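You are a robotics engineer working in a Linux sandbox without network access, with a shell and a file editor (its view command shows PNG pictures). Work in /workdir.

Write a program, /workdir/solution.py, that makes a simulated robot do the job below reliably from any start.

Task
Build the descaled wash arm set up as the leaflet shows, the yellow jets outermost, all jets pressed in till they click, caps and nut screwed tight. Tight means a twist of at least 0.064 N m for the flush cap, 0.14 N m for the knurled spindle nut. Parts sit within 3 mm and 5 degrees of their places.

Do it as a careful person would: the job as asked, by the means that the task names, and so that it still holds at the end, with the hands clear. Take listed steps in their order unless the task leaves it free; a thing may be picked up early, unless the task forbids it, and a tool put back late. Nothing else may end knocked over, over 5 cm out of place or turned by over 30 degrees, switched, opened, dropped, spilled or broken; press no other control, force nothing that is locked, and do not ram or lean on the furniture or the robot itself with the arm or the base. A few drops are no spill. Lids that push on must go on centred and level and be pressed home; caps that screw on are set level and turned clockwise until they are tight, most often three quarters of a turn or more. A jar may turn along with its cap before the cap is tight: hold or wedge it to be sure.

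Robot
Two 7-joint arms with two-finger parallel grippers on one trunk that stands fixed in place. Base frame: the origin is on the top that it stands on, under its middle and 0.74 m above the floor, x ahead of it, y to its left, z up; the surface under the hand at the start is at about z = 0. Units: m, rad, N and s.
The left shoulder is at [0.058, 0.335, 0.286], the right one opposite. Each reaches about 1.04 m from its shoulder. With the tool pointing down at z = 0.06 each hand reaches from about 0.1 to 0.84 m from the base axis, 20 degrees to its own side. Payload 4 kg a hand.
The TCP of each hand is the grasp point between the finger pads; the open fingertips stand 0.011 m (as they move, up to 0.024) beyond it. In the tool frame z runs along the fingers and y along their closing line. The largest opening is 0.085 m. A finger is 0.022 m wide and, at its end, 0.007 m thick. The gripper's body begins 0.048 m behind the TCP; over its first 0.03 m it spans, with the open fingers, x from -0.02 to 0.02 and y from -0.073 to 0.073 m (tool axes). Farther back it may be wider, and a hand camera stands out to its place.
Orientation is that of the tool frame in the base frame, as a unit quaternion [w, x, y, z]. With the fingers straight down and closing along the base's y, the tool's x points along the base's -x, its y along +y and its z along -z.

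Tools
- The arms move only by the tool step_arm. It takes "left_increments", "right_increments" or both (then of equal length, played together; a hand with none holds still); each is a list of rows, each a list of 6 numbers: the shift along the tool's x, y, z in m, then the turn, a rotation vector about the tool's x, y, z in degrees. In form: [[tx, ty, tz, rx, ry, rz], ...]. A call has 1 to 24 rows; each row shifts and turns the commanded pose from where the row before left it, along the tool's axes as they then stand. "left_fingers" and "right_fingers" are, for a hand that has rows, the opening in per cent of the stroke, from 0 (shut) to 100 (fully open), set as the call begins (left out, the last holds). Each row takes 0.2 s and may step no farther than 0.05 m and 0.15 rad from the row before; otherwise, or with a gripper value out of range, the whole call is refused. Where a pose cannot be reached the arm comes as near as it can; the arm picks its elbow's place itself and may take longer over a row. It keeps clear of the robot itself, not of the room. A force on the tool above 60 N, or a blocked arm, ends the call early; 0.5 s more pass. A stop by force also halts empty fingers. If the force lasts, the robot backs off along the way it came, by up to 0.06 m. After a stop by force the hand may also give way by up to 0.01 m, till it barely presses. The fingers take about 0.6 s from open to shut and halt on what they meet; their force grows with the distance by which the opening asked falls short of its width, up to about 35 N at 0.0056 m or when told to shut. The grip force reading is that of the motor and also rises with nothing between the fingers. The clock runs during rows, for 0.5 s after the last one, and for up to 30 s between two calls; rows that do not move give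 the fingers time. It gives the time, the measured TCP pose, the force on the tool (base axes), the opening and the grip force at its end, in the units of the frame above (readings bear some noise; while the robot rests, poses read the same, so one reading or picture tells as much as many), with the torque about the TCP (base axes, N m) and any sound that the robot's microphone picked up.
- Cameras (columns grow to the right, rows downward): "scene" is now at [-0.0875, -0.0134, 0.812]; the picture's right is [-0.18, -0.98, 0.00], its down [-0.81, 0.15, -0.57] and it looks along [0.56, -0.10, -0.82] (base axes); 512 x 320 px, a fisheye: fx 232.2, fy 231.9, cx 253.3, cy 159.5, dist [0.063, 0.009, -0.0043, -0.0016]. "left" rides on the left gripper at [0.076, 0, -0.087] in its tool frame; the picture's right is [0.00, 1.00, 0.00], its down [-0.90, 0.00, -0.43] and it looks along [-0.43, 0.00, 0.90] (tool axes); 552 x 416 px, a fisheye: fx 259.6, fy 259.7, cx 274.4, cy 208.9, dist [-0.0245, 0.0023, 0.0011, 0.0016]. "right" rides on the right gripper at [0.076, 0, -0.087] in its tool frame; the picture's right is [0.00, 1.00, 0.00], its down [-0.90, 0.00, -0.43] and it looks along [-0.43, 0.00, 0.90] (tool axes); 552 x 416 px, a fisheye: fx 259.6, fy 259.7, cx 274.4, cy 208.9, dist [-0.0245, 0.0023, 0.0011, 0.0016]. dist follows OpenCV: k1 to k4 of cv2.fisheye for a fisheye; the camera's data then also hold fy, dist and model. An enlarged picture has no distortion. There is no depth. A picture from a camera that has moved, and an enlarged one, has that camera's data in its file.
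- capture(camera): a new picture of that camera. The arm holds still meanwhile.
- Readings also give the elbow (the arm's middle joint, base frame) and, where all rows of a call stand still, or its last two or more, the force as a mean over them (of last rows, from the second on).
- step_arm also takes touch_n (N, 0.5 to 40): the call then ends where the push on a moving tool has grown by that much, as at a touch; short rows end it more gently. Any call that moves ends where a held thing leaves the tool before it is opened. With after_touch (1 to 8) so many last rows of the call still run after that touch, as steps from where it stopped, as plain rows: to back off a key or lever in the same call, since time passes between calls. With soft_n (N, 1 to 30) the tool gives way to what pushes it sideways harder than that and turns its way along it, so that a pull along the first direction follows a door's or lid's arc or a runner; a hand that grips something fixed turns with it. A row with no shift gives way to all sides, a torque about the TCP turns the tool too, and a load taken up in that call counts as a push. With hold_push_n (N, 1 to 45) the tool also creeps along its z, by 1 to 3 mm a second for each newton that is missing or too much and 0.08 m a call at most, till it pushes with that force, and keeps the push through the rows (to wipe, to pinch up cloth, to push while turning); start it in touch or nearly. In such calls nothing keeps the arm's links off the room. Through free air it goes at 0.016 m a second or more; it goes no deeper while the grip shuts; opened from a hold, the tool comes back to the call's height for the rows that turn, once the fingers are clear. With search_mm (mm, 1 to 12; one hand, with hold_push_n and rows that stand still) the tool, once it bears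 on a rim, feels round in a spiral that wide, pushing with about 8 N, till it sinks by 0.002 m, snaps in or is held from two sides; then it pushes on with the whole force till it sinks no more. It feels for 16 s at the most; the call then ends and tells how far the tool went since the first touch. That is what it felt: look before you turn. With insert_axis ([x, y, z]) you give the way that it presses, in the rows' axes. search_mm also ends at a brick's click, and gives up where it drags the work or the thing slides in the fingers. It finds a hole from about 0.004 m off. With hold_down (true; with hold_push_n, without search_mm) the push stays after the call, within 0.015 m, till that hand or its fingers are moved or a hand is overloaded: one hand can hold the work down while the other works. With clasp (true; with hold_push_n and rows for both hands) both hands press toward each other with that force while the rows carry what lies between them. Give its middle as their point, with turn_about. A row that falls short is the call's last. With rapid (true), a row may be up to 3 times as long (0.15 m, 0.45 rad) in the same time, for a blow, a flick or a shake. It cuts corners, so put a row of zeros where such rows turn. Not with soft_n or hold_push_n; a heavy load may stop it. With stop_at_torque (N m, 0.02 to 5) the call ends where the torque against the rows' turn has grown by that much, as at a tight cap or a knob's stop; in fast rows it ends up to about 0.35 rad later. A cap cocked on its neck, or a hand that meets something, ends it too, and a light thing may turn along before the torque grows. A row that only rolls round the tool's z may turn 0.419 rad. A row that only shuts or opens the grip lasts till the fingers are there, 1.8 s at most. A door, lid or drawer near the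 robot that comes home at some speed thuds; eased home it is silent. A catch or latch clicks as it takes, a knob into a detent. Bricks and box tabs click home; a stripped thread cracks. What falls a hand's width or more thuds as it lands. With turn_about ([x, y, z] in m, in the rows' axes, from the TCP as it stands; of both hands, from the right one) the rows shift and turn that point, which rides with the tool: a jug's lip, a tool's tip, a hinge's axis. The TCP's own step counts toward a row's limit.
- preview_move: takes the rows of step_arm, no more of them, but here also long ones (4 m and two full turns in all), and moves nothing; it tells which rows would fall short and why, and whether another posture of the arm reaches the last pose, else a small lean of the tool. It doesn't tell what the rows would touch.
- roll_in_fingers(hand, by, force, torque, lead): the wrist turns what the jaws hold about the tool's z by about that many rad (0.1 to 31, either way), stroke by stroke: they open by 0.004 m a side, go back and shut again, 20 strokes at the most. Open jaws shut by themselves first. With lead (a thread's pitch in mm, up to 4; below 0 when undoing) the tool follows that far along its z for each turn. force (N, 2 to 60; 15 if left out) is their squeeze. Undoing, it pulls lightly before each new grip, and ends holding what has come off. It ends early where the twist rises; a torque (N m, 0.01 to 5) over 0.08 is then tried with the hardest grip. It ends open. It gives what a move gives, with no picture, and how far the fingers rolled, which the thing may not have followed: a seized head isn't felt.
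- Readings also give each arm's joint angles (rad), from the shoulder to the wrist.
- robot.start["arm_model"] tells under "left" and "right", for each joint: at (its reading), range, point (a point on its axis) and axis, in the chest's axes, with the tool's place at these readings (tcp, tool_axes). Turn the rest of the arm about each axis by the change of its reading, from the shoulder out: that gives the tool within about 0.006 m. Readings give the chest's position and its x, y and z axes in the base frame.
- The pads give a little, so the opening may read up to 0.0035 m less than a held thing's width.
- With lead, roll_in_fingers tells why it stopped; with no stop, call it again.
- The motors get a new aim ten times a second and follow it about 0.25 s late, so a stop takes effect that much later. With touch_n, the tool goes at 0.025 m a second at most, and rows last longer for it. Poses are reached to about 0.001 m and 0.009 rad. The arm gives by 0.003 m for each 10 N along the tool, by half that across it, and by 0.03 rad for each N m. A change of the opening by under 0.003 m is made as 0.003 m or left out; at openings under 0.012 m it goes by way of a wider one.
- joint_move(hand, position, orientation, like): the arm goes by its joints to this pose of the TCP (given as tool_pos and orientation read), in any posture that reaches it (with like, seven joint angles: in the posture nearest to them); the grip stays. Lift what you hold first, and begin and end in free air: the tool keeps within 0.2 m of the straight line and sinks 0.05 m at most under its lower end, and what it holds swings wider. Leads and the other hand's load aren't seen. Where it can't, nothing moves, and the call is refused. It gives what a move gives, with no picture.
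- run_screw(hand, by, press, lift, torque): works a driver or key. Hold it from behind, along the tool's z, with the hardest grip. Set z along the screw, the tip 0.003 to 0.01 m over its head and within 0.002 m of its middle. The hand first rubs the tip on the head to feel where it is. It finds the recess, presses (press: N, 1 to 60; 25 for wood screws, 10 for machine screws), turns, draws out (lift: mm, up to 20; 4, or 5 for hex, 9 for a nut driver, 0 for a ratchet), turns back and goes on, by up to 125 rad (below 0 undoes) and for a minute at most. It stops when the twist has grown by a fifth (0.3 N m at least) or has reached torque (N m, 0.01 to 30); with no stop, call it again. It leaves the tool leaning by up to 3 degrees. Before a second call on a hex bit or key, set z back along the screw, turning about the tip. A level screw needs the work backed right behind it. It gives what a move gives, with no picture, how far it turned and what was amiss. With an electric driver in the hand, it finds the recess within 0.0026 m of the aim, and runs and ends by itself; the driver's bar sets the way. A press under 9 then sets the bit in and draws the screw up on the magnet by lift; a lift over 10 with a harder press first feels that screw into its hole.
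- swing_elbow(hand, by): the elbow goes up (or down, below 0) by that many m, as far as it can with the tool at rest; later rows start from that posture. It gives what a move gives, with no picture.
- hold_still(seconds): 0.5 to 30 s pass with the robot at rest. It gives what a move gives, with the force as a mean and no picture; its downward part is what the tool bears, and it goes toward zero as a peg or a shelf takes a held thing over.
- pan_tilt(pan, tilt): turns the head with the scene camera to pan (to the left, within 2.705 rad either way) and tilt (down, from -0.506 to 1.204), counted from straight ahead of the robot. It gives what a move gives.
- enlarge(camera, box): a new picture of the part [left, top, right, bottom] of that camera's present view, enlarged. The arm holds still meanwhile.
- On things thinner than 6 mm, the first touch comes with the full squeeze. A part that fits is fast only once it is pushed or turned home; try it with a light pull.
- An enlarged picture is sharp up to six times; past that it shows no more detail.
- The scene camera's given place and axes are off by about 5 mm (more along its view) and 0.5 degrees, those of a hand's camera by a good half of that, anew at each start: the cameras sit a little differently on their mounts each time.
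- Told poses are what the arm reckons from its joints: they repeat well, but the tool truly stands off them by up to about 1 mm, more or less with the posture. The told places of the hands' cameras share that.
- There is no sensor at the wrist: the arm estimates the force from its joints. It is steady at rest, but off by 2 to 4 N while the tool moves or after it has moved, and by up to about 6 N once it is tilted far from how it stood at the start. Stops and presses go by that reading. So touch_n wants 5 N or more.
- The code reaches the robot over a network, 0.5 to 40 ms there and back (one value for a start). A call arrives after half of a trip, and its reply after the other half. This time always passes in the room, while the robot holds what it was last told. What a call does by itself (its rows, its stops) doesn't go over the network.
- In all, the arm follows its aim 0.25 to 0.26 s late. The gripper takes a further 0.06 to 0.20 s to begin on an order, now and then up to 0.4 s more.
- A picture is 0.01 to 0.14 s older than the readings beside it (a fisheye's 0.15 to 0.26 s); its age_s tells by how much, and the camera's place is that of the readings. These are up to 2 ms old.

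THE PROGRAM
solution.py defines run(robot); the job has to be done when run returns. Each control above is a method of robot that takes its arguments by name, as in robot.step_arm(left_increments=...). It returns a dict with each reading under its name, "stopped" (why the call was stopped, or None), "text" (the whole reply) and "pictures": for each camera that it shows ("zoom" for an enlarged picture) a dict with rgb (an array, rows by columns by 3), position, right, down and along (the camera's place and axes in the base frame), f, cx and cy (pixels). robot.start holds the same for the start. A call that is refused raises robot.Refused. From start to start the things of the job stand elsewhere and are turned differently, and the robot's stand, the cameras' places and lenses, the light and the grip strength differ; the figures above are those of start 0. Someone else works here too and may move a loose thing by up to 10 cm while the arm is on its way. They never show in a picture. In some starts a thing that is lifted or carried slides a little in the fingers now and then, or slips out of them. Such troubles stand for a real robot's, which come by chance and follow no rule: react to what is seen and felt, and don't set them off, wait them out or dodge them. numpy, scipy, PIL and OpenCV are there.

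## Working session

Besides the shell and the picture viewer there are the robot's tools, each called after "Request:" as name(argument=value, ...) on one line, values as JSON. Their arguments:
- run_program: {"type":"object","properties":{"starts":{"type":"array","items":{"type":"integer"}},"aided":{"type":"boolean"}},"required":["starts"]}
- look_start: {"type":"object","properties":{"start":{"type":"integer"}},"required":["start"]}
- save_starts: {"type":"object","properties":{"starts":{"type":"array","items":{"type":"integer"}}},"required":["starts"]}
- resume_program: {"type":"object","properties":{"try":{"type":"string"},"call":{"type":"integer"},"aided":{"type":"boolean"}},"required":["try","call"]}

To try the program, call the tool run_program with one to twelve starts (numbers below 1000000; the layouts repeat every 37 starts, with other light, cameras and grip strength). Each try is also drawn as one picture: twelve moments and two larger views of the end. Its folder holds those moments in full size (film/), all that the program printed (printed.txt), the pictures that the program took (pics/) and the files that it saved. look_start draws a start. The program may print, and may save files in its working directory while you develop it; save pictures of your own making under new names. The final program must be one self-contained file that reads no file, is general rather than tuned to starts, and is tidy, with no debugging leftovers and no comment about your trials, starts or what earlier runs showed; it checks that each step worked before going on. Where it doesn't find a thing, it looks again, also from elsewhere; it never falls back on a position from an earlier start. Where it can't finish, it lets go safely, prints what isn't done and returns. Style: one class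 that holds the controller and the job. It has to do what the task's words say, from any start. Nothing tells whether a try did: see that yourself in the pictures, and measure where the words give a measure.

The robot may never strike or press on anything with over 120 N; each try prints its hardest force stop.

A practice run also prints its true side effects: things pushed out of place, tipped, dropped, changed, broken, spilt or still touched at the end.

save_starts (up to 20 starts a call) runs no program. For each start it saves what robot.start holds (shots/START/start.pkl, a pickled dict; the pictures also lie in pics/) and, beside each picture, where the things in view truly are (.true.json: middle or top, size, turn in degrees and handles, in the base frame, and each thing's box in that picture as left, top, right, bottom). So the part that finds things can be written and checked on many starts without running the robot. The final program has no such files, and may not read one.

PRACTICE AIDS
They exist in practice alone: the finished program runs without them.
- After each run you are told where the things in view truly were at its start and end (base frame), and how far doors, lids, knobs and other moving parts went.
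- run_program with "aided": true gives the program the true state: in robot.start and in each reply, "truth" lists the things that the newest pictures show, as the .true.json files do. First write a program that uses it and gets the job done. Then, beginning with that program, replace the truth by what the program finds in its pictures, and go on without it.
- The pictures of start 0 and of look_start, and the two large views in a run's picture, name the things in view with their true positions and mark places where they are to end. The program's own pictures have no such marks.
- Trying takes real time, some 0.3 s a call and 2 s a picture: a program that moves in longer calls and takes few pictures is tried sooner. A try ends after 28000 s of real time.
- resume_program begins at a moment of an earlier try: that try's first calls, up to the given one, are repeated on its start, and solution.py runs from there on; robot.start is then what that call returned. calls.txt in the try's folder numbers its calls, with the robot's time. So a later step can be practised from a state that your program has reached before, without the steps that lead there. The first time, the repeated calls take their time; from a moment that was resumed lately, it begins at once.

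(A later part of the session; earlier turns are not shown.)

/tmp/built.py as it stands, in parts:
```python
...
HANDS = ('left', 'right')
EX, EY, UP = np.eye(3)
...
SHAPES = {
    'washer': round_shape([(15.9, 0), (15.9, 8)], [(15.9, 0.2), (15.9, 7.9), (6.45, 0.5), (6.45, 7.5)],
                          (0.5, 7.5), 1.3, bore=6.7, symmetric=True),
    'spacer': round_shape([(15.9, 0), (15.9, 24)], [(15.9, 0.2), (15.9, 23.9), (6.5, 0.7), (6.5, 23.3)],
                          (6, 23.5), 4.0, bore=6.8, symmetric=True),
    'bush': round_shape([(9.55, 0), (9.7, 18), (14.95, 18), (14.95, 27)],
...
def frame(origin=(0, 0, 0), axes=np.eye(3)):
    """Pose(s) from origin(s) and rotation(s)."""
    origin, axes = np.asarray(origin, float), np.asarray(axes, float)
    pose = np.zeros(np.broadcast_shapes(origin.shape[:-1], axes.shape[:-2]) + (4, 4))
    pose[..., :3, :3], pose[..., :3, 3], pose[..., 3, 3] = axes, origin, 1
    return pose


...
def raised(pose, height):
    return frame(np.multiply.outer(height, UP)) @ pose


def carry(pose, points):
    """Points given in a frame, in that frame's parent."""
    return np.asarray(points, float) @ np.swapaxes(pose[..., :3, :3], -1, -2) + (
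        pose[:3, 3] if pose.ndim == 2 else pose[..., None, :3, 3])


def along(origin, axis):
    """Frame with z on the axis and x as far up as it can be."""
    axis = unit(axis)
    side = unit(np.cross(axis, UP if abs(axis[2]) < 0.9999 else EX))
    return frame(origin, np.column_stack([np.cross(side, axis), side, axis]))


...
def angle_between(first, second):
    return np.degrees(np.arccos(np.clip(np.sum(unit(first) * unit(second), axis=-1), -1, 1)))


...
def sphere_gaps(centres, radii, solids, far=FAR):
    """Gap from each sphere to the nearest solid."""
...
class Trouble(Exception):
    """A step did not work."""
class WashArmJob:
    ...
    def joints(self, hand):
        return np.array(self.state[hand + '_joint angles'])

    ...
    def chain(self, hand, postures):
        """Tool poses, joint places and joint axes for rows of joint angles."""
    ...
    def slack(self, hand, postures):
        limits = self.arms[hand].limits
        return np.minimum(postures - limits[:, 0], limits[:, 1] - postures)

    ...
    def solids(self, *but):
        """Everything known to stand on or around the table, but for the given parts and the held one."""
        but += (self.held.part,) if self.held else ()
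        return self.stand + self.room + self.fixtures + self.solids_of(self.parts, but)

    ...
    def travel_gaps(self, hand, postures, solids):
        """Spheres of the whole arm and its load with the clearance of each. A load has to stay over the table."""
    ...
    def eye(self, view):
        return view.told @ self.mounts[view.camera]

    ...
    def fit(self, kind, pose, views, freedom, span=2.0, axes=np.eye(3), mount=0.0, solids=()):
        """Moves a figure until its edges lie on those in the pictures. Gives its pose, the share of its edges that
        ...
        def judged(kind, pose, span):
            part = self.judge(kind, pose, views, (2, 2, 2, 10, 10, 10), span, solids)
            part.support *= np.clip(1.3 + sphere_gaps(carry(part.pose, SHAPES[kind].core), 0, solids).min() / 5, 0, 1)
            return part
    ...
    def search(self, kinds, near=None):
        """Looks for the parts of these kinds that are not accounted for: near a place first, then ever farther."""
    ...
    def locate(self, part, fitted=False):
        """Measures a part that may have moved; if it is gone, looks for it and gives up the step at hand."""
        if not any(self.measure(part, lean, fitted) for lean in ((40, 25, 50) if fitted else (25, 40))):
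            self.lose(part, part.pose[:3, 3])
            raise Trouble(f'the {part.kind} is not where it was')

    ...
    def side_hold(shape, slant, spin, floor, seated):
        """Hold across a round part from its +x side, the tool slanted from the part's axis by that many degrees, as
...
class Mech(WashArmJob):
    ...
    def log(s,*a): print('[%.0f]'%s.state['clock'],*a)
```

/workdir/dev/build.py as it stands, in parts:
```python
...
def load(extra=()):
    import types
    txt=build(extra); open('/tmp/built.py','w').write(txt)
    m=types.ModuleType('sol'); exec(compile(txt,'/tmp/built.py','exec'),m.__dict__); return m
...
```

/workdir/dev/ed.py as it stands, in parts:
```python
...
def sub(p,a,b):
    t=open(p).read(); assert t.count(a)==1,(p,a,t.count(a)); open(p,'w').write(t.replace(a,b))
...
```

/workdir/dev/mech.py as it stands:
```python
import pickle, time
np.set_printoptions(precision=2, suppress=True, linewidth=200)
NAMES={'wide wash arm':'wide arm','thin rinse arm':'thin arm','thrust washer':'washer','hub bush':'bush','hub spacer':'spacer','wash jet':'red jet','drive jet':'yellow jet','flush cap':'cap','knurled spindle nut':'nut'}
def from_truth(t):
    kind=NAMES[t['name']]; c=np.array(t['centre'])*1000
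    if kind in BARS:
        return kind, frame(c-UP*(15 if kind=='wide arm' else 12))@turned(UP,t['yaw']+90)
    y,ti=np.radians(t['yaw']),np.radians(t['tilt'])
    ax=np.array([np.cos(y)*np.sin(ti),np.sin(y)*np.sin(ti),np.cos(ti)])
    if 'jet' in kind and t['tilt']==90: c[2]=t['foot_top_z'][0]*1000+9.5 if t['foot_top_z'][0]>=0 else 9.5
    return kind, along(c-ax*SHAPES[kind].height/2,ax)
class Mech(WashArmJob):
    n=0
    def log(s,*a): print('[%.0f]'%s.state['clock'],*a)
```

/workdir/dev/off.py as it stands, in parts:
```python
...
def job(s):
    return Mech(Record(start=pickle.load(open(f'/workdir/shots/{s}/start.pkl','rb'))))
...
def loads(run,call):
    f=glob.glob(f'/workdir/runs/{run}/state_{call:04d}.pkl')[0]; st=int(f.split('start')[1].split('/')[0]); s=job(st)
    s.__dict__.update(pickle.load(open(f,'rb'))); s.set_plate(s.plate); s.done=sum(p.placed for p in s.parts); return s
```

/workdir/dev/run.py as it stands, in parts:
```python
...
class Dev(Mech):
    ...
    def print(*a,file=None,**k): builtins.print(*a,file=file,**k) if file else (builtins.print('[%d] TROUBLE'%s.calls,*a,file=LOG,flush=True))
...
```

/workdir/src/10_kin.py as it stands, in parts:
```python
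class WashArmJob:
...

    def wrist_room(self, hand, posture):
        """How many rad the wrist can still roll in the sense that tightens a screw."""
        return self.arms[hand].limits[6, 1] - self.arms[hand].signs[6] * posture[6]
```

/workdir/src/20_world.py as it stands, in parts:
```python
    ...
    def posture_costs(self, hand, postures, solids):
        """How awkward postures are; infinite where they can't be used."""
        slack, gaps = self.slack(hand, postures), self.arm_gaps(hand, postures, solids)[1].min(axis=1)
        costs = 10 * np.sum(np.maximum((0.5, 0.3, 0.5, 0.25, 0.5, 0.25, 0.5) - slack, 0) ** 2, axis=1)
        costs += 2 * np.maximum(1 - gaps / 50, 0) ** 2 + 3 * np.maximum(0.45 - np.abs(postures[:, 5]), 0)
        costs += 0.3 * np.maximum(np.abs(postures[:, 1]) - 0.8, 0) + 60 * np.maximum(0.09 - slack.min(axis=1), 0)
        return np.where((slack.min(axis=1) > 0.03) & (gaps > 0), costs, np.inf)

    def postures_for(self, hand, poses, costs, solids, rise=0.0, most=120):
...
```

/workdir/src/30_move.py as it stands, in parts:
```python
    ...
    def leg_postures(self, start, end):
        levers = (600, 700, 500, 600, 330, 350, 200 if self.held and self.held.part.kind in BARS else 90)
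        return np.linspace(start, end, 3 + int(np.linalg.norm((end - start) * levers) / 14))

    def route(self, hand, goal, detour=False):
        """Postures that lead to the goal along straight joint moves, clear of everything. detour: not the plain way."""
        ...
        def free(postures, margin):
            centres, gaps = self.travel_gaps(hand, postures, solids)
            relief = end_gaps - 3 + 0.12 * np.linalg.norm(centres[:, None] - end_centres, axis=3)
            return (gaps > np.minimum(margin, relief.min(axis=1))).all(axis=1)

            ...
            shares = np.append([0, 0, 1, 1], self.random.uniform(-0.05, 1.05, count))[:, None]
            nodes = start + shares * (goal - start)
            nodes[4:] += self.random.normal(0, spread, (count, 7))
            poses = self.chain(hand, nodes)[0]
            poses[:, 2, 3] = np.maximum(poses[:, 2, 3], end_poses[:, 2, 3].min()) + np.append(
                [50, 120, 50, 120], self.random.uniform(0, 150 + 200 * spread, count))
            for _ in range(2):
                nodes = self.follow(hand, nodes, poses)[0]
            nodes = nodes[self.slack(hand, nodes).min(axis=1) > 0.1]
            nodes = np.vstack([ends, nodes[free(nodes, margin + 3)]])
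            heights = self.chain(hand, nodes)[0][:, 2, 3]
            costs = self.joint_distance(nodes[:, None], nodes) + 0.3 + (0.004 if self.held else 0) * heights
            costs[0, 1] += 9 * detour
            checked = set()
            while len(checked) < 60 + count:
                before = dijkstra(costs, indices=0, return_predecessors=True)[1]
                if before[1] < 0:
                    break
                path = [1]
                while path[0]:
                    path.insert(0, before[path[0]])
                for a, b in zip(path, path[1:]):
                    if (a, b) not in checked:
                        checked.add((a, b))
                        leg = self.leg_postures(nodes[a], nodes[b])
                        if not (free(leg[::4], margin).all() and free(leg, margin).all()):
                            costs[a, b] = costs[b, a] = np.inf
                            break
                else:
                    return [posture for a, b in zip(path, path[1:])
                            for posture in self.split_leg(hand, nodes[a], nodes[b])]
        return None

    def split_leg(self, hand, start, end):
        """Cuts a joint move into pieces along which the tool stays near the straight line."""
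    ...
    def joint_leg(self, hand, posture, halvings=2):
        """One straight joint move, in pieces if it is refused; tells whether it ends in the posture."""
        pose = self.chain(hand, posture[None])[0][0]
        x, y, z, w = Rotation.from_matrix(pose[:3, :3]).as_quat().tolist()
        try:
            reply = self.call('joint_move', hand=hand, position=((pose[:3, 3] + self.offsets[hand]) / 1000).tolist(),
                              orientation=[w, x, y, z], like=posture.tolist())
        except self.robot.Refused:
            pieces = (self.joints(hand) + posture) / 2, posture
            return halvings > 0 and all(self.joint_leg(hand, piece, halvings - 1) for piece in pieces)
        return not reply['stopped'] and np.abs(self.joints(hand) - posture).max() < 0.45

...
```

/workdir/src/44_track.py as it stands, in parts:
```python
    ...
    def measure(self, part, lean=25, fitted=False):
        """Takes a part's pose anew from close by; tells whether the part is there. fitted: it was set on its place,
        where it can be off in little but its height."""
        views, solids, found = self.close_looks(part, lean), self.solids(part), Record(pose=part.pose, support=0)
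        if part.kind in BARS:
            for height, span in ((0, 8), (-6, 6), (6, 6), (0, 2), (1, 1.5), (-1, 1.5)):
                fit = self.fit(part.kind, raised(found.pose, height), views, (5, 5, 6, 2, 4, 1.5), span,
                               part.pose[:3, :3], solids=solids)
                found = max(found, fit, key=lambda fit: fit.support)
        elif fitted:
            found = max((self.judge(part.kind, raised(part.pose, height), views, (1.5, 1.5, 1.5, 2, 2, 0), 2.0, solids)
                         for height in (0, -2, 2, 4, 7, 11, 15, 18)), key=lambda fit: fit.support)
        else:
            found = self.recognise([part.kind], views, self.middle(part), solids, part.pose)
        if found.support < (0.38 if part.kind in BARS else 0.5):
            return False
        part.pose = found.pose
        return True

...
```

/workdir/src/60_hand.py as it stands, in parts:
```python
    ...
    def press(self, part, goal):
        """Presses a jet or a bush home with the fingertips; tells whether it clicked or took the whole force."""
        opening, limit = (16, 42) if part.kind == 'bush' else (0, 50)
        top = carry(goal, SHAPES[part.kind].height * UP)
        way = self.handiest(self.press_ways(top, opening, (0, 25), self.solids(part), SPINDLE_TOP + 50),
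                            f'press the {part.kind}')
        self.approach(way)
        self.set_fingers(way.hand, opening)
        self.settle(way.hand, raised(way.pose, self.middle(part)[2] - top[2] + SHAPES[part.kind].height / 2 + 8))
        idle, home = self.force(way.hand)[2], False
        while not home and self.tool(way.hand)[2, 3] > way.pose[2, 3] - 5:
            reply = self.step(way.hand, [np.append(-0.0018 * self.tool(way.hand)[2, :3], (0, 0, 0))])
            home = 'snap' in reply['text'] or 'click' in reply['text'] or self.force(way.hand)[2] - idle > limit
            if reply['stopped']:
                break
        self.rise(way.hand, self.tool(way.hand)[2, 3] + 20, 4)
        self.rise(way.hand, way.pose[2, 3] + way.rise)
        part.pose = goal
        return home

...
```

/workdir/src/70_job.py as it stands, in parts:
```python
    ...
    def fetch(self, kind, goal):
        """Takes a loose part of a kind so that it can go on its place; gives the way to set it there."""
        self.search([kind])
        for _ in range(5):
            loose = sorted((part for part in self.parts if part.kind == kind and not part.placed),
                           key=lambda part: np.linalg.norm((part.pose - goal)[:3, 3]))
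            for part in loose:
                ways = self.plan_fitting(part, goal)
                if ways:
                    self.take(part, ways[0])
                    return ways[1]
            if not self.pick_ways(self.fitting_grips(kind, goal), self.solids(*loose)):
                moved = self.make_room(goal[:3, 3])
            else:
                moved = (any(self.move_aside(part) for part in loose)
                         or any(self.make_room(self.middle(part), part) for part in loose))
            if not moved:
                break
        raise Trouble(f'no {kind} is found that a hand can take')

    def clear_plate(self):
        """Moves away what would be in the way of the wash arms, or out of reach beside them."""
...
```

```bash
cd /workdir; cat src/43_find.py; cat > /tmp/a.py <<'EOF'
from off import *
s=loads('037_start48',1082)
for shy in (1.3,2,2.6,3,3.5,4,4.5):
    print(shy,[round(float(s.side_hold(SHAPES['washer'],sl,np.eye(4),shy,True)[1]),2) for sl in (0,25,35,45,55,64)])
import re
E=[]
for f in glob.glob('runs/03[137]_*/log.txt'):
    for l in open(f):
        m=re.search(r'spot (washer|cap|nut|spacer|bush|red jet|yellow jet) (\S+) \[.*?\] \((\S+) (\S+) (\S+)\|(\S+) (\S+) (\S+) .*TRUE \((\S+) (\S+) (\S+)\|(\S+) (\S+) (\S+) ',l)
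        if m and float(m[2])>0.62:
            v=np.array(m.groups()[2:],float)
            if abs(v[5])>0.99 and v[5]*v[11]>0.98 and np.hypot(v[0]-v[6],v[1]-v[7])<6: E.append((m[1],v[2]-v[8]))
for k in set(e[0] for e in E):
    z=np.array([e[1] for e in E if e[0]==k]); print(k,len(z),np.percentile(z,[0,5,25,50,75,95,100]))
EOF
./pp /tmp/a.py
```

```text
    # ---- Finding things in wide views

    def find_leaflet(self, views):
        """The leaflet as a solid, from its boldest print."""
        dark = np.vstack([np.linspace(*stroke, 8) for stroke in LEAFLET_PRINT])
        light = np.array([(up, y) for up in (22, 74) for y in np.linspace(-50, -192, 8)] + [(50, -204), (50, -32)] * 2
                         + [(up + 15 * side, y) for up, y in dark[32:] for side in (-1, 1)]
                         + [(up - 19, y + 4) for up, y in dark[16:24]])
        points = np.column_stack([np.vstack([dark, light]), np.zeros(len(dark) + len(light))])
        weights = np.append(np.full(len(dark), 1 / len(dark)), np.full(len(light), -1 / len(light)))
        shades = []
        for view in views:
            grey = cv2.GaussianBlur(view.rgb.mean(axis=2, dtype=np.float32), (0, 0), 2)
            paper = cv2.dilate(grey, np.ones((51, 51), np.uint8))
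            shades.append(np.clip(2 * (0.75 - grey / (paper + 1)) / 0.3, -0.5, 1) * view.free)
        best = self.plate @ frame((280, -30, 0))
        for steps in ((np.arange(-90, 91, 10), np.arange(-200, 201, 10), np.arange(-18, 19, 3)),
                      (np.arange(-8, 9, 2), np.arange(-12, 13, 3), np.arange(-3, 3.1, 0.75))):
            x, y, yaw = np.array(list(itertools.product(*steps))).T
            poses = best @ frame(np.column_stack([x, y, 0 * x])) @ turned(UP, yaw)
            places = carry(poses @ turned(EY, LEAFLET_LEAN - 90), points)
            best = poses[np.argmax(sum(self.sample(shade, self.project(view, places)) @ weights
                                       for view, shade in zip(views, shades)))]
        reach = (-LEAFLET_REACH - 4, LEAFLET_REACH + 4)
        return [block(best @ turned(EY, LEAFLET_LEAN), (-4, 40), reach, (0, LEAFLET_HEIGHT + 5)),
                block(best, (40, 195), reach, (0, 70))]

    def mosaic(self, views, grid, evidence):
        """Evidence drawn from the colours on a level grid, mainly from the view that is most nearly overhead."""
        total, weight = 0.0, 1e-9
        for view in views:
            colours, seen = self.from_above(view, grid)
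            share = seen * np.exp(-(angle_between(view.told[:3, 3] - grid, UP) / 20) ** 2)
            total, weight = total + share * evidence(colours), weight + share
        return total / weight

    def find_boards(self, views):
        """The blue boards and the arm rest, as solids."""
        solids = []
        for board in BOARDS:
            grid = table_grid(self.plate, (-160, 340), board.zone, 2.0, 8)
            blue = self.mosaic(views, grid, lambda colours: self.likeness('board', colours))

            def paint(x, y, size=board.size):
                outside = np.maximum(np.abs(x) - size[0], np.abs(y) - size[1])
                return np.select([outside < -12, outside < 0, outside < 10], [0.2, 1.0, -1.0])
            score, pose = self.match_outline(blue, grid, 2.0, paint, 140, np.arange(-30, 30.1, 1))
            if score > 0.3:
                solids += [block(pose, x, y, (0, top)) for x, y, top in board.blocks]
                solids += [post(pose, x, y, radius, (0, top)) for x, y, radius, top in board.posts]
        return solids

    def find_bar(self, kind, views):
        """A wash arm, by its row of dark ports or brass nozzles; None if the pictures don't show it."""
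        bar, pitch = BARS[kind], 2.0
        disc, small = (cv2.getStructuringElement(cv2.MORPH_ELLIPSE, (size, size)) for size in (11, 5))

        def studs(colours):
            if kind == 'thin arm':
                brass = self.likeness('bush', colours).astype(np.float32)
                return cv2.dilate(cv2.morphologyEx(brass, cv2.MORPH_TOPHAT, disc[::2, ::2].repeat(2, 0)), small)
            around = cv2.morphologyEx(colours, cv2.MORPH_CLOSE, disc)
            holes = np.clip((0.65 - colours.max(axis=2) / (around.min(axis=2) + 1)) / 0.2, 0, 1)
            return cv2.dilate((holes * self.likeness('washer', around)).astype(np.float32), small)

        def paint(x, y):
            off = np.hypot(x[..., None], np.abs(y)[..., None] - bar.studs).min(axis=2)
            return np.select([off < 5, (off > 15) & (off < 19)], [1.0, -0.2])
        grid = table_grid(self.plate, (-260, 380), (-400, 400), pitch, bar.stud_top + 9)
        score, pose = self.match_outline(self.mosaic(views, grid, studs), grid, pitch, paint, 200,
                                         np.arange(-90, 90, 1.0))
        return Record(kind=kind, pose=raised(pose, 9), placed=False, doubted=False) if score > 0.5 else None

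    def spots(self, view, level):
        """Places at a height where a picture suggests round parts, as records."""
        pitch, found = 1.5, []
        eye = self.eye(view)
        middle = carry(np.linalg.inv(self.plate), eye[:3, 3] - eye[:3, 2] * eye[2, 3] / min(eye[2, 2], -0.3))
        grid = table_grid(self.plate, *(middle[:2, None] + (-340, 340)), pitch, level)
        colours, seen = self.from_above(view, grid)
        x, y, _ = carry(np.linalg.inv(self.plate), grid).transpose(2, 0, 1)
        seen &= angle_between(eye[:3, 3] - grid, UP) < 50
        seen &= x > TABLE_EDGE if level == ON_TABLE else (np.abs(x) < 45) & (np.abs(y) < 220)
        field, rings = self.edge_field(colours, seen), []
        for turn in np.exp(2j * np.pi * np.arange(20) / 20):
            rim = (field / turn ** 2).real
            rings.append(np.max([np.roll(rim, (-round(step.real), -round(step.imag)), (0, 1))
                                 for step in turn * np.arange(12.5, 18, pitch) / pitch], axis=0))
        rings = np.sort(np.clip(rings, 0, 0.5), axis=0)[2:14].mean(axis=0) / 0.5
        disc = cv2.getStructuringElement(cv2.MORPH_ELLIPSE, (11, 11)).astype(np.float32)
        for kinds in LOOKALIKES:
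            if kinds[0] in HUES:
                scores = cv2.GaussianBlur(seen * self.likeness(kinds[0], colours), (0, 0), 6 / pitch)
            else:
                tinted = np.max([self.likeness(kind, colours) for kind in HUES], axis=0)
                scores = rings * (cv2.filter2D(tinted, -1, disc / disc.sum()) < 0.6)
            for _ in range(12):
                cell = np.unravel_index(np.argmax(scores), scores.shape)
                if scores[cell] < 0.4:
                    break
                found.append(Record(kinds=kinds, place=grid[cell], score=scores[cell],
                                    slant=10 + angle_between(eye[:3, 3] - grid[cell], UP)))
                scores[np.linalg.norm(grid - grid[cell], axis=2) < 18] = 0
        return found

    def shows(self, view, place, solids):
        """Whether a picture has a free view of a place."""
        around = place + np.array([(x, y, 0) for x in (-12, 0, 12) for y in (-12, 0, 12)])
        return (self.sample(view.free, self.project(view, around)[None]).all()
                and not self.hidden(view.told[None, :3, 3], place, solids, 0.0)[0])

    def judge(self, kind, pose, views, freedom, span, solids):
        """Fits a round part to the pictures; its support also tells how well the colours suit it."""
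        part = self.fit(kind, pose, views, freedom, span, solids=solids)
        core = carry(part.pose, SHAPES[kind].core)
        shares = [self.likeness(kind, colours[seen & ~self.hidden(view.told[:3, 3], core, solids, 0.0)])
                  for view in views for colours, seen in [self.from_above(view, core[None])]]
        part.support *= min(np.concatenate(shares + [[0]]).mean() / 0.6, 1.0)
        return part

    def recognise(self, kinds, views, place, solids, *expected):
        """The loose round part that best explains the pictures near a place."""
        def judged(kind, pose, span):
            part = self.judge(kind, pose, views, (2, 2, 2, 10, 10, 10), span, solids)
            part.support *= np.clip(1.3 + sphere_gaps(carry(part.pose, SHAPES[kind].core), 0, solids).min() / 5, 0, 1)
            return part
        fits = [judged(kind, pose, 2.0) for kind in kinds for pose in self.guesses(kind, views, place) + list(expected)]
        for k in range(12):
            best = max(fits, key=lambda fit: fit.support)
            axis = best.pose[:3, 2]
            resting = unit(axis * (1, 1, 0) if abs(axis[2]) < 0.7 else axis * UP)
            axis = resting if k % 2 == 0 else unit(axis + self.random.normal(0, 0.12, 3))
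            pivot = FIGURES[best.kind].height * self.random.uniform(0.4, 1) * UP
            origin = carry(best.pose, pivot) + self.random.normal(0, 0.5, 3)
            fits.append(judged(best.kind, along(origin, axis) @ frame(-pivot), 1.2))
        return max(fits, key=lambda fit: fit.support)

    def find_spots(self, views, level):
        """The places where the pictures agree that a round part may lie, the likeliest first."""
        tall = [solid for solid in self.solids() if solid.high[2] > 20]
        spots = [spot for view in views for spot in self.spots(view, level) if self.shows(view, spot.place, tall)]
        found = []
        while spots:
            first = max(spots, key=lambda spot: spot.score)
            same = [spot.kinds == first.kinds and np.linalg.norm(spot.place - first.place) < 19 for spot in spots]
            peers, spots = list(itertools.compress(spots, same)), list(itertools.compress(spots, np.logical_not(same)))
            place = np.average([spot.place for spot in peers], 0, [spot.score / spot.slant ** 2 for spot in peers])
            witnesses = sum(self.shows(view, place, tall) for view in views)
            score = sum(spot.score for spot in peers) / (max(witnesses, len(peers)) + 0.3)
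            found.append(Record(kinds=first.kinds, place=place, score=score))
        return sorted(found, key=lambda spot: -spot.score)

    @staticmethod
    def middle(part):
        return carry(part.pose, FIGURES[part.kind].height / 2 * UP)
1.3 [0.66, 0.55, 0.51, 0.51, 0.5, 0.55]
2 [0.59, 0.43, 0.42, 0.31, 0.27, 0.13]
2.6 [0.44, 0.35, 0.25, 0.14, 0.09, 0.0]
3 [0.44, 0.27, 0.17, 0.07, -0.01, -0.03]
3.5 [0.37, 0.2, 0.1, 0.02, -0.03, -1.0]
4 [0.3, 0.13, 0.05, -0.02, -1.0, -1.0]
4.5 [0.23, 0.07, -1.0, -1.0, -1.0, -1.0]
washer 68 [-1.6  -1.1  -0.2   0.    0.3   0.93  1.4 ]
red jet 3 [-0.6  -0.55 -0.35 -0.1   0.25  0.53  0.6 ]
cap 63 [-0.8 -0.7 -0.5 -0.1  0.   0.3  0.6]
spacer 32 [-1.1  -0.83 -0.12  0.    0.23  0.4   1.4 ]
bush 78 [-2.2  -1.9  -1.27 -0.9  -0.6   0.03  1.3 ]
nut 33 [-2.6  -1.08 -0.7  -0.4  -0.3   0.44  2.1 ]
```

```bash
cd /workdir; cp -r src dev/src_037; cat dev/ed.py; cat > /tmp/e.py <<'EOF'
from ed import *
sub('43_find',"""    def recognise(self, kinds, views, place, solids, *expected):
""","""    @staticmethod
    def rested(kind, pose, solids):
        \"\"\"A loose part's pose, set onto the surface that it nearly lies on.\"\"\"
        points = carry(pose, SHAPES[kind].rings.reshape(-1, 3) if kind in SHAPES else [(0, 0, 0)])
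        lowest, lifts = points[points[:, 2] < points[:, 2].min() + 1.5], np.arange(-1.5, 3.1, 0.25)
        inside = sphere_gaps(lowest[:, None] + np.outer(lifts, UP), 0, solids) < 0
        return raised(pose, max(lifts[np.argmin(inside, axis=1)][inside[:, 0] & ~inside[:, -1]], default=0))

    def recognise(self, kinds, views, place, solids, *expected):
""")
sub('43_find',"""            fits.append(judged(best.kind, along(origin, axis) @ frame(-pivot), 1.2))
        return max(fits, key=lambda fit: fit.support)
""","""            fits.append(judged(best.kind, along(origin, axis) @ frame(-pivot), 1.2))
        best = max(fits, key=lambda fit: fit.support)
        best.pose = self.rested(best.kind, best.pose, solids)
        return best
""")
sub('44_track',"""                found = max(found, fit, key=lambda fit: fit.support)
        elif fitted:""","""                found = max(found, fit, key=lambda fit: fit.support)
            found.pose = self.rested(part.kind, found.pose, solids)
        elif fitted:""")
sub('70_job',"""            if not moved:
                break
        raise Trouble(f'no {kind} is found""","""            if not moved:
                break
        for part in loose:
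            self.locate(part)
        raise Trouble(f'no {kind} is found""")
sub('60_hand',"""            if reply['stopped']:
                break
""","""            if reply['stopped'] and 'left the tool' not in reply['stopped']:
                break
""")
sub('10_kin',"""    def wrist_room(self""","""    def droops(self, hand, postures):
        \"\"\"Where the elbow hangs low. The arm may lift it from such a posture, into one that was not checked.\"\"\"
        elbow, wrist = (self.chain(hand, postures)[1][:, (3, 5)] - self.arms[hand].shoulder).transpose(1, 0, 2)
        return (angle_between(np.cross(wrist, elbow), np.cross(wrist, UP)) > 60) & (elbow[:, 2] < wrist[:, 2])

    def wrist_room(self""")
EOF
./pp /tmp/e.py; cat > /tmp/a.py <<'EOF'
from off import *
rows=pickle.load(open('/tmp/legs.pkl','rb')); s=job(39)
for h in HANDS:
    R=[r for r in rows if r[2]==h]; A,B,C=(np.array([r[k] for r in R]) for k in (4,5,6))
    T,P,_=s.chain(h,B); T2,P2,_=s.chain(h,C); D=np.linalg.norm(P[:,3]-P2[:,3],axis=1); d=s.droops(h,B)
    print(h,len(R),'flagged',d.sum(),'max dev unflagged',np.sort(D[~d])[-3:],'>35 flagged',(D[d]>35).sum())
EOF
./pp /tmp/a.py
```

```text
import os; os.chdir('/workdir')
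def sub(p,a,b):
    t=open(p).read(); assert t.count(a)==1,(p,a,t.count(a)); open(p,'w').write(t.replace(a,b))
def between(p,a,b,new):
    t=open(p).read(); i=t.index(a); j=t.index(b,i) if b else len(t); open(p,'w').write(t[:i]+new+t[j:])Traceback (most recent call last):
  File "/tmp/e.py", line 2, in <module>
    sub('43_find',"""    def recognise(self, kinds, views, place, solids, *expected):
    ~~~^^^^^^^^^^^^^^^^^^^^^^^^^^^^^^^^^^^^^^^^^^^^^^^^^^^^^^^^^^^^^^^^^^^^^^^^^^^^^^
    ""","""    @staticmethod
    ^^^^^^^^^^^^^^^^^^^^^^^^
    ...<7 lines>...
        def recognise(self, kinds, views, place, solids, *expected):
        ^^^^^^^^^^^^^^^^^^^^^^^^^^^^^^^^^^^^^^^^^^^^^^^^^^^^^^^^^^^^
    """)
    ^^^^
  File "/workdir/dev/ed.py", line 3, in sub
    t=open(p).read(); assert t.count(a)==1,(p,a,t.count(a)); open(p,'w').write(t.replace(a,b))
      ~~~~^^^
FileNotFoundError: [Errno 2] No such file or directory: '43_find'
Traceback (most recent call last):
  File "/tmp/a.py", line 5, in <module>
    T,P,_=s.chain(h,B); T2,P2,_=s.chain(h,C); D=np.linalg.norm(P[:,3]-P2[:,3],axis=1); d=s.droops(h,B)
                                                                                         ^^^^^^^^
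AttributeError: 'Mech' object has no attribute 'droops'
```

```bash
cd /workdir; sed -i -E "s/^sub\('([0-9]+_[a-z]+)'/sub('src\/\1.py'/" /tmp/e.py; ./pp /tmp/e.py; ./pp /tmp/a.py
```

```text
left 3469 flagged 141 max dev unflagged [28.76 29.41 29.48] >35 flagged 15
right 4198 flagged 51 max dev unflagged [28.64 30.32 31.03] >35 flagged 11
```

```bash
cd /workdir; cat > /tmp/e.py <<'EOF'
from ed import *
sub('src/30_move.py',"""            nodes = nodes[self.slack(hand, nodes).min(axis=1) > 0.1]
""","""            nodes = nodes[(self.slack(hand, nodes).min(axis=1) > 0.1) & ~self.droops(hand, nodes)]
""")
sub('src/30_move.py',"""                        leg = self.leg_postures(nodes[a], nodes[b])
                        if not (free(leg[::4], margin).all() and free(leg, margin).all()):
""","""                        leg = self.leg_postures(nodes[a], nodes[b])
                        if (not (free(leg[::4], margin).all() and free(leg, margin).all())
                                or self.droops(hand, np.array(self.split_leg(hand, nodes[a], nodes[b]))).any()):
""")
sub('src/30_move.py',"""            pieces = (self.joints(hand) + posture) / 2, posture
            return halvings > 0 and all(self.joint_leg(hand, piece, halvings - 1) for piece in pieces)
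""","""            pieces = np.linspace(self.joints(hand), posture, 3)[1:]
            return (halvings > 0 and not self.droops(hand, pieces).any()
                    and all(self.joint_leg(hand, piece, halvings - 1) for piece in pieces))
""")
sub('src/20_world.py',"""        return np.where((slack.min(axis=1) > 0.03) & (gaps > 0), costs, np.inf)
""","""        return np.where((slack.min(axis=1) > 0.03) & (gaps > 0) & ~self.droops(hand, postures), costs, np.inf)
""")
EOF
./pp /tmp/e.py; nproc; cat > /tmp/bench.py <<'EOF'
from off import *
import re,ast,os
from multiprocessing import Pool
def trips(run):
    out=[];cur=None;q={}
    for l in open(f'/workdir/runs/{run}/legs.txt'):
        m=re.match(r'(\d+) (\w+) (\w+) (\w+) (\[.*?\]) (\[.*?\]) (\[.*?\])',l)
        if not m: continue
        n,h=int(m[1]),m[2]; a,b,c=[np.array(ast.literal_eval(m[k])) for k in (5,6,7)]
        if cur and cur['h']==h and n==cur['n']+1: cur.update(n=n,b=b,legs=cur['legs']+[b])
        else: cur=dict(h=h,n=n,a=a,b=b,other=q.get(HANDS[h=='left']),legs=[b],held=m[3]=='True'); out.append(cur)
        q[h]=c
    return out
def one(run):
    sts=sorted(int(f[-8:-4]) for f in glob.glob(f'/workdir/runs/{run}/state_*.pkl')); res=[]
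    for t in trips(run):
        if t['other'] is None or len(t['legs'])<2: continue
        s=loads(run,max([k for k in sts if k<=t['n']] or sts[:1])); h=t['h']
        if not s.droops(h,np.array(t['legs'])).any(): continue
        s.state=dict(s.state); s.state[h+'_joint angles']=list(t['a']); s.state[HANDS[h=='left']+'_joint angles']=list(t['other']); s.state[h+'_finger_gap']=.03
        gd=s.droops(h,t['b'][None])[0]
        t0=time.time(); p=s.route(h,t['b']); dt=time.time()-t0
        s.droops=lambda h,q:np.zeros(len(q),bool); p0=s.route(h,t['b'])
        res.append((run,t['n'],h,bool(gd),p and len(p),p0 and len(p0),round(dt,1)))
    return res
runs=[r.split('/')[-1] for r in sorted(glob.glob('/workdir/runs/03[137]_*')) if os.path.exists('/workdir/shots/'+r.split('start')[-1])]
with Pool(6) as P: R=sum(P.map(one,runs),[])
print(len(R),'goal droops',sum(r[3] for r in R),'fail new',sum(r[4] is None and not r[3] for r in R),'fail old',sum(r[5] is None for r in R))
for r in R:
    if r[4] is None: print(r)
print('time',np.percentile([r[6] for r in R],[50,90,100]))
EOF
time ./pp /tmp/bench.py
```

```text
2multiprocessing.pool.RemoteTraceback: 
"""
Traceback (most recent call last):
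  File "/tmp/bench.py", line 16, in one
    for t in trips(run):
             ~~~~~^^^^^
  File "/tmp/bench.py", line 6, in trips
    for l in open(f'/workdir/runs/{run}/legs.txt'):
             ~~~~^^^^^^^^^^^^^^^^^^^^^^^^^^^^^^^^^
FileNotFoundError: [Errno 2] No such file or directory: '/workdir/runs/031_start14/legs.txt'
"""

The above exception was the direct cause of the following exception:

Traceback (most recent call last):
  File "/tmp/bench.py", line 27, in <module>
    with Pool(6) as P: R=sum(P.map(one,runs),[])
                             ~~~~~^^^^^^^^^^
FileNotFoundError: [Errno 2] No such file or directory: '/workdir/runs/031_start14/legs.txt'

real	1m23.847s
user	2m40.133s
sys	0m1.010s
```

```bash
cd /workdir; sed -i 's/03\[137\]_/03[37]_/; s/Pool(6)/Pool(2)/' /tmp/bench.py; time ./pp /tmp/bench.py
```

```text
98 goal droops 17 fail new 7 fail old 0
('033_start15', 728, 'left', True, None, 3, 0.8)
('033_start15', 731, 'left', True, None, 1, 0.4)
('033_start16', 1169, 'right', True, None, 2, 0.6)
('033_start18', 501, 'left', True, None, 2, 1.0)
('033_start18', 504, 'left', True, None, 1, 0.3)
('033_start18', 810, 'left', True, None, 2, 0.9)
('033_start18', 814, 'left', True, None, 1, 0.3)
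('033_start18', 815, 'left', True, None, 1, 0.3)
('033_start24', 391, 'right', True, None, 2, 1.0)
('033_start24', 394, 'right', True, None, 1, 0.7)
('033_start24', 395, 'right', True, None, 2, 0.5)
('037_start39', 363, 'left', False, None, 4, 0.8)
('037_start39', 446, 'left', False, None, 7, 1.1)
('037_start42', 1038, 'left', False, None, 5, 1.1)
('037_start43', 117, 'right', True, None, 2, 1.5)
('037_start48', 480, 'left', False, None, 4, 1.5)
('037_start56', 1191, 'left', True, None, 3, 1.3)
('037_start56', 1195, 'left', True, None, 1, 0.8)
('037_start56', 1196, 'left', True, None, 1, 0.8)
('037_start56', 1202, 'left', True, None, 3, 0.9)
('037_start56', 1207, 'left', True, None, 1, 0.2)
('037_start56', 1211, 'left', False, None, 6, 0.3)
('037_start59', 145, 'right', False, None, 7, 2.0)
('037_start59', 630, 'left', False, None, 10, 2.3)
time [0.9  1.43 2.3 ]
real	1m32.083s
user	2m42.514s
sys	0m0.985s
```

```bash
cd /workdir; cat > /tmp/b2.py <<'EOF'
import re
src=open('/tmp/bench.py').read(); exec(src[:src.index('def one')])
for run,n in (('037_start39',363),('037_start39',446),('037_start42',1038),('037_start48',480),('037_start56',1211),('037_start59',145),('037_start59',630)):
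    t=[t for t in trips(run) if t['n']==n][0]; h=t['h']
    sts=sorted(int(f[-8:-4]) for f in glob.glob(f'/workdir/runs/{run}/state_*.pkl')); s=loads(run,max([k for k in sts if k<=t['n']] or sts[:1]))
    Q=np.array([t['a']]+t['legs']); T,P,_=s.chain(h,Q); print(run,n,h,t['held'])
    for q,TT,PP,d in zip(Q,T,P,s.droops(h,Q)): print('   ',q,TT[:3,3].round(),'elb',PP[3].round(),'wr',PP[5].round(),'DROOP' if d else '')
print(s.arms['left'].limits, s.arms['left'].base)
EOF
./pp /tmp/b2.py
```

```text
037_start39 363 left False
    [ 0.28  0.6   0.89  1.81 -0.51  1.39 -1.95] [389. 380. 171.] elb [293. 271. 631.] wr [475. 459. 458.] 
    [ 0.31  0.52  0.92  1.74 -0.45  1.5  -2.01] [389. 380. 221.] elb [265. 272. 648.] wr [475. 459. 508.] 
    [ 0.26  0.3   0.71  1.37 -0.9   0.96 -1.5 ] [698. 357. 477.] elb [185. 304. 687.] wr [472. 432. 676.] 
    [ 0.2   0.08  0.51  1.01 -1.34  0.41 -1.  ] [653. 360. 957.] elb [ 96. 329. 705.] wr [365. 400. 853.] 
    [ 0.15 -0.14  0.3   0.65 -1.79 -0.14 -0.5 ] [ 305.  448. 1237.] elb [  3. 345. 703.] wr [155. 373. 976.] 
    [ 0.1  -0.36  0.1   0.29 -2.23 -0.68  0.01] [  -9.  517. 1235.] elb [-89. 350. 679.] wr [-112.  355.  993.] DROOP
    [-0.32 -0.37  0.34  0.28 -1.75 -0.16 -0.37] [-178.  365. 1289.] elb [-84. 290. 679.] wr [-119.  303.  991.] DROOP
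    [-0.73 -0.37  0.59  0.28 -1.28  0.36 -0.76] [ -64.  249. 1294.] elb [-56. 236. 680.] wr [-113.  241.  989.] DROOP
    [-1.14 -0.37  0.83  0.27 -0.8   0.89 -1.14] [ -37.  372. 1217.] elb [ -9. 199. 680.] wr [-83. 174. 984.] DROOP
    [-1.55 -0.37  1.08  0.26 -0.33  1.41 -1.52] [-228.  336. 1036.] elb [ 48. 182. 680.] wr [-21. 113. 978.] DROOP
    [-1.83 -0.04  1.14  0.78 -0.16  1.5  -1.74] [-381.  453.  739.] elb [ 53. 319. 707.] wr [-161.  356.  933.] 
    [-2.1   0.3   1.2   1.3   0.    1.6  -1.95] [-352.  324.  437.] elb [-14. 438. 686.] wr [-324.  413.  732.] 
037_start39 446 left False
    [-2.09  0.31  1.22  1.3  -0.01  1.6  -1.93] [-352.  324.  437.] elb [-16. 442. 685.] wr [-325.  414.  732.] 
    [-2.78 -0.6   0.69  2.11  0.54  1.77 -1.41] [ 53. 147. 327.] elb [275. 240. 636.] wr [-33. 181. 622.] 
    [-2.34 -0.57  0.26  1.81  0.13  1.79 -1.42] [-64. 343. 431.] elb [213. 165. 641.] wr [-41. 322. 739.] 
    [-1.91 -0.54 -0.16  1.5  -0.28  1.8  -1.44] [136. 497. 539.] elb [126. 123. 646.] wr [ 97. 381. 823.] 
    [-1.47 -0.51 -0.59  1.2  -0.69  1.82 -1.46] [385. 278. 610.] elb [ 33. 123. 651.] wr [215. 258. 868.] DROOP
    [-1.04 -0.48 -1.01  0.89 -1.1   1.83 -1.47] [ 220. -113.  651.] elb [-49. 162. 656.] wr [141.  70. 888.] DROOP
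    [-0.37  0.26 -0.35  1.03 -0.84  1.71 -0.94] [483. 139. 600.] elb [155. 373. 694.] wr [455. 383. 787.] 
    [ 0.3   0.99  0.31  1.17 -0.57  1.58 -0.41] [514. 146.  95.] elb [400. 232. 514.] wr [667. 235. 349.] 
037_start42 1038 left False
    [ 1.53  0.65  0.78  1.63 -1.07  0.96 -2.46] [ 271. -228.  191.] elb [ 79.  72. 617.] wr [303. -87. 464.] 
    [ 0.87  0.07  0.22  1.   -1.23  0.75 -1.49] [ 361. -166.  898.] elb [ 85. 309. 704.] wr [299. 134. 855.] 
    [ 0.54 -0.21 -0.07  0.68 -1.31  0.65 -1.01] [ 119.   53. 1172.] elb [-14. 381. 696.] wr [ 97. 292. 976.] 
    [ 0.22 -0.5  -0.35  0.37 -1.4   0.54 -0.53] [-298.  176. 1197.] elb [-139.  380.  652.] wr [-198.  347.  959.] DROOP
    [ 0.11 -0.8  -1.31  0.27 -1.2   0.76 -1.1 ] [-723.  160.  822.] elb [-242.  373.  575.] wr [-455.  313.  798.] DROOP
    [-0.   -1.09 -2.27  0.17 -1.01  0.97 -1.67] [-864.  322.  410.] elb [-315.  346.  475.] wr [-608.  308.  583.] 
    [ 0.2  -0.24 -1.92  0.89 -0.59  1.18 -2.06] [-447.   40.  705.] elb [-40. 365. 692.] wr [-216.  170.  865.] 
    [ 1.2   0.   -2.    1.3   0.    1.6  -2.46] [-304.  369.  489.] elb [ 71. 341. 706.] wr [-231.  365.  790.] 
037_start48 480 left True
    [ 1.08  0.47  0.52  1.88 -0.87  1.04 -1.88] [294. -61. 184.] elb [157. 163. 659.] wr [375.  62. 456.] 
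    [ 0.35 -0.34 -1.27  1.96  0.66  1.93 -2.09] [173. 249. 472.] elb [-73. 390. 680.] wr [-61.  88. 594.] 
    [ 0.84  0.17 -1.96  1.92  0.65  1.9  -1.82] [ 25. 129. 393.] elb [115. 291. 701.] wr [-176.  210.  614.] 
    [ 1.32  0.68 -2.65  1.89  0.63  1.87 -1.55] [-119.  239.  412.] elb [143.  81. 615.] wr [-55. 307. 707.] DROOP
    [ 1.2   0.   -2.    1.3   0.    1.6  -1.88] [-304.  369.  490.] elb [ 72. 341. 706.] wr [-230.  365.  790.] 
037_start56 1211 left False
    [-1.42 -0.44 -0.75  0.56 -0.63  0.93 -1.24] [ 440.  150. 1040.] elb [ 26. 150. 665.] wr [143. 127. 956.] DROOP
    [-1.85 -0.8  -0.42  0.37 -0.41  0.63 -1.34] [ 382.  -26. 1116.] elb [138.  36. 578.] wr [227. -84. 855.] DROOP
    [-2.16 -0.67 -0.54  0.64  0.8   1.11 -1.31] [ 132.  307. 1097.] elb [203. 106. 613.] wr [307. 134. 908.] DROOP
    [-2.47 -0.55 -0.67  0.91  2.01  1.58 -1.29] [  81.  158. 1050.] elb [231. 186. 643.] wr [280. 348. 908.] DROOP
    [-1.84 -0.27  0.67  1.1   1.    1.59 -0.95] [-349.  223.  715.] elb [ 83. 221. 692.] wr [-127.  348.  890.] 
    [-1.2   0.    2.    1.3   0.    1.6  -0.61] [-328.  325.  490.] elb [ 49. 340. 707.] wr [-254.  329.  791.] 
037_start59 145 right False
    [-1.77 -0.99 -2.46  1.4  -1.02  1.69  2.21] [121. 149. 116.] elb [113.  19. 513.] wr [336. 157. 339.] 
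    [-1.29 -0.01 -2.41  1.33 -0.66  1.64  1.48] [ 16.  63. 534.] elb [  42. -328.  706.] wr [169. -50. 779.] 
    [-0.81  0.97 -2.36  1.26 -0.29  1.59  0.76] [ 194. -201.  699.] elb [ 287. -592.  526.] wr [ 406. -418.  759.] DROOP
    [ 0.39  0.57 -2.92  0.87  0.05  1.91  0.49] [ -63. -310.  753.] elb [ 277. -262.  640.] wr [ 177. -253.  939.] DROOP
    [-0.09 -0.19 -2.53  1.17 -0.1   1.52 -0.21] [-336.  -96.  475.] elb [ -25. -340.  698.] wr [-269. -156.  771.] 
    [-0.58 -0.96 -2.14  1.47 -0.24  1.13 -0.9 ] [-41. 142. 133.] elb [-239. -154.  523.] wr [-202.  132.  397.] 
037_start59 630 left False
    [-2.12 -0.68  2.28  1.72  0.63  1.11  0.32] [  60. -115.  148.] elb [182.  99. 615.] wr [  40. -132.  456.] 
    [-2.17 -0.54  2.17  1.51  0.49  1.41  0.45] [  60. -115.  268.] elb [167. 146. 648.] wr [  39. -132.  576.] 
    [-2.26 -0.73  2.43  1.07  0.87  0.86  2.31] [ 355. -380.  350.] elb [224. 107. 603.] wr [ 244. -205.  580.] 
    [-2.39 -0.31  2.3   0.91  1.14  0.81  2.25] [ 364. -279.  785.] elb [138. 236. 688.] wr [163. -47. 823.] 
    [-2.51  0.12  2.17  0.75  1.41  0.77  2.2 ] [ 165.  -23. 1113.] elb [  8. 350. 703.] wr [-27. 151. 944.] 
    [-2.64  0.54  2.04  0.6   1.67  0.72  2.14] [-200.  261. 1200.] elb [-140.  424.  645.] wr [-278.  316.  906.] DROOP
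    [-2.77  0.96  1.91  0.44  1.94  0.67  2.09] [-596.  458. 1011.] elb [-268.  446.  523.] wr [-511.  403.  718.] DROOP
    [-2.41  0.19  0.82  0.62  1.56  0.54  2.42] [-395.  257. 1138.] elb [ -7. 381. 698.] wr [-223.  402.  925.] 
    [-2.06 -0.58 -0.27  0.8   1.17  0.41  2.76] [  93.  297. 1217.] elb [163. 124. 637.] wr [194. 207. 939.] DROOP
    [-0.9  -0.4  -0.47  1.09  1.43  0.91  2.8 ] [ 202.  514. 1061.] elb [-50. 204. 671.] wr [159. 253. 901.] DROOP
    [-0.03 -0.3  -0.43  1.39  1.15  1.17  2.9 ] [434. 392. 804.] elb [-67. 333. 687.] wr [187. 206. 822.] 
    [ 0.52  0.3  -0.38  1.4   0.49  1.23  2.66] [488.  36. 372.] elb [170. 274. 688.] wr [360.  26. 653.] 
    [ 1.08  0.91 -0.32  1.41 -0.18  1.29  2.42] [  80. -111.   93.] elb [221.  42. 546.] wr [ 232. -201.  347.] 
[[-3.05  3.05]
 [-2.2   2.2 ]
 [-3.05  3.05]
 [ 0.03  2.53]
 [-3.05  3.05]
 [-2.04  2.04]
 [-3.05  3.05]] [ 60.2 330.  157.4]
```

```bash
cd /workdir; cat > /tmp/e.py <<'EOF'
from ed import *
sub('src/30_move.py',"""            nodes = nodes[(self.slack(hand, nodes)""","""            nodes[4::4, 1] = 0
            nodes = np.vstack([nodes] + [ends * (1, 0, 1, bend, 1, bend, 1) for bend in (1, 0.5, 0.15) if count > 100])
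            nodes = nodes[(self.slack(hand, nodes)""")
EOF
./pp /tmp/e.py; sed -i "s/if r\[4\] is None: print(r)/if r[4] is None and not r[3]: print(r)/" /tmp/bench.py; echo "print('legs new/old',np.mean([r[4] for r in R if r[4] and r[5]]),np.mean([r[5] for r in R if r[4] and r[5]]))" >> /tmp/bench.py; time ./pp /tmp/bench.py
```

```text
98 goal droops 17 fail new 2 fail old 0
('037_start56', 1211, 'left', False, None, 5, 0.6)
('037_start59', 630, 'left', False, None, 10, 3.0)
time [ 0.6   1.23 47.1 ]
legs new/old 4.443037974683544 4.2025316455696204
real	2m0.338s
user	2m7.198s
sys	0m0.671s
```

```bash
cd /workdir; cat > /tmp/b2.py <<'EOF'
import re
src=open('/tmp/bench.py').read(); exec(src[:src.index('def one')])
for run,n in (('037_start59',630),('037_start56',1211)):
    t=[t for t in trips(run) if t['n']==n][0]; h=t['h']
    sts=sorted(int(f[-8:-4]) for f in glob.glob(f'/workdir/runs/{run}/state_*.pkl')); s=loads(run,max([k for k in sts if k<=t['n']] or sts[:1]))
    s.state=dict(s.state); s.state[h+'_joint angles']=list(t['a']); s.state[HANDS[h=='left']+'_joint angles']=list(t['other']); s.state[h+'_finger_gap']=.03
    a,b=t['a'],t['b']; print(t['other'])
    for bend in (1,.5,.15):
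        m=(1,0,1,bend,1,bend,1)
        for p,q in ((a,a*m),(a*m,b*m),(b*m,b)):
            leg=s.leg_postures(p,q); g=s.travel_gaps(h,leg,s.solids())[1]; sp=np.array(s.split_leg(h,p,q))
            print(bend,'gap %.0f'%g.min(),np.unravel_index(g.argmin(),g.shape),g.shape,s.droops(h,sp))
    for k in range(4):
        t0=time.time(); p=s.route(h,b); print(p and len(p),time.time()-t0)
EOF
./pp /tmp/b2.py; sed -i "s/if r\[4\] is None and not r\[3\]: print(r)/if r[4] is None and not r[3] or r[6]>4: print(r)/" /tmp/bench.py;  ./pp /tmp/bench.py
```

```text
[-1.75  0.3   0.07  1.3  -0.02  1.6  -1.25]
1 gap -2 (np.int64(36), np.int64(88)) (37, 107) [False]
1 gap -234 (np.int64(86), np.int64(65)) (170, 107) [False False False False False False False False]
1 gap 35 (np.int64(0), np.int64(0)) (48, 107) [False]
0.5 gap -58 (np.int64(51), np.int64(87)) (55, 107) [False False]
0.5 gap -317 (np.int64(83), np.int64(5)) (170, 107) [False False False False False False False False]
0.5 gap -17 (np.int64(44), np.int64(101)) (59, 107) [False False]
0.15 gap -87 (np.int64(23), np.int64(99)) (77, 107) [False False]
0.15 gap 2 (np.int64(82), np.int64(36)) (170, 107) [False False False False]
0.15 gap -20 (np.int64(63), np.int64(101)) (76, 107) [False False False]
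None 2.747812271118164
None 1.7297182083129883
None 2.647587299346924
None 1.5665879249572754
[ 0.55 -0.32  2.31  1.3   0.03  1.6   0.11]
1 gap -91 (np.int64(23), np.int64(81)) (24, 107) [False]
1 gap -398 (np.int64(47), np.int64(5)) (109, 107) [False False False False]
1 gap 35 (np.int64(0), np.int64(0)) (3, 107) [False]
0.5 gap -37 (np.int64(29), np.int64(81)) (30, 107) [False]
0.5 gap -294 (np.int64(51), np.int64(17)) (104, 107) [False False]
0.5 gap 35 (np.int64(0), np.int64(0)) (37, 107) [False]
0.15 gap 25 (np.int64(38), np.int64(81)) (39, 107) [False]
0.15 gap -31 (np.int64(48), np.int64(65)) (103, 107) [False False]
0.15 gap 35 (np.int64(0), np.int64(0)) (61, 107) [False False]
None 0.7800416946411133
None 0.6208446025848389
None 0.6305942535400391
None 0.7050349712371826
98 goal droops 17 fail new 2 fail old 0
('037_start56', 1211, 'left', False, None, 5, 0.8)
('037_start59', 630, 'left', False, None, 10, 2.9)
time [0.8  1.53 2.9 ]
legs new/old 4.443037974683544 4.2025316455696204
```

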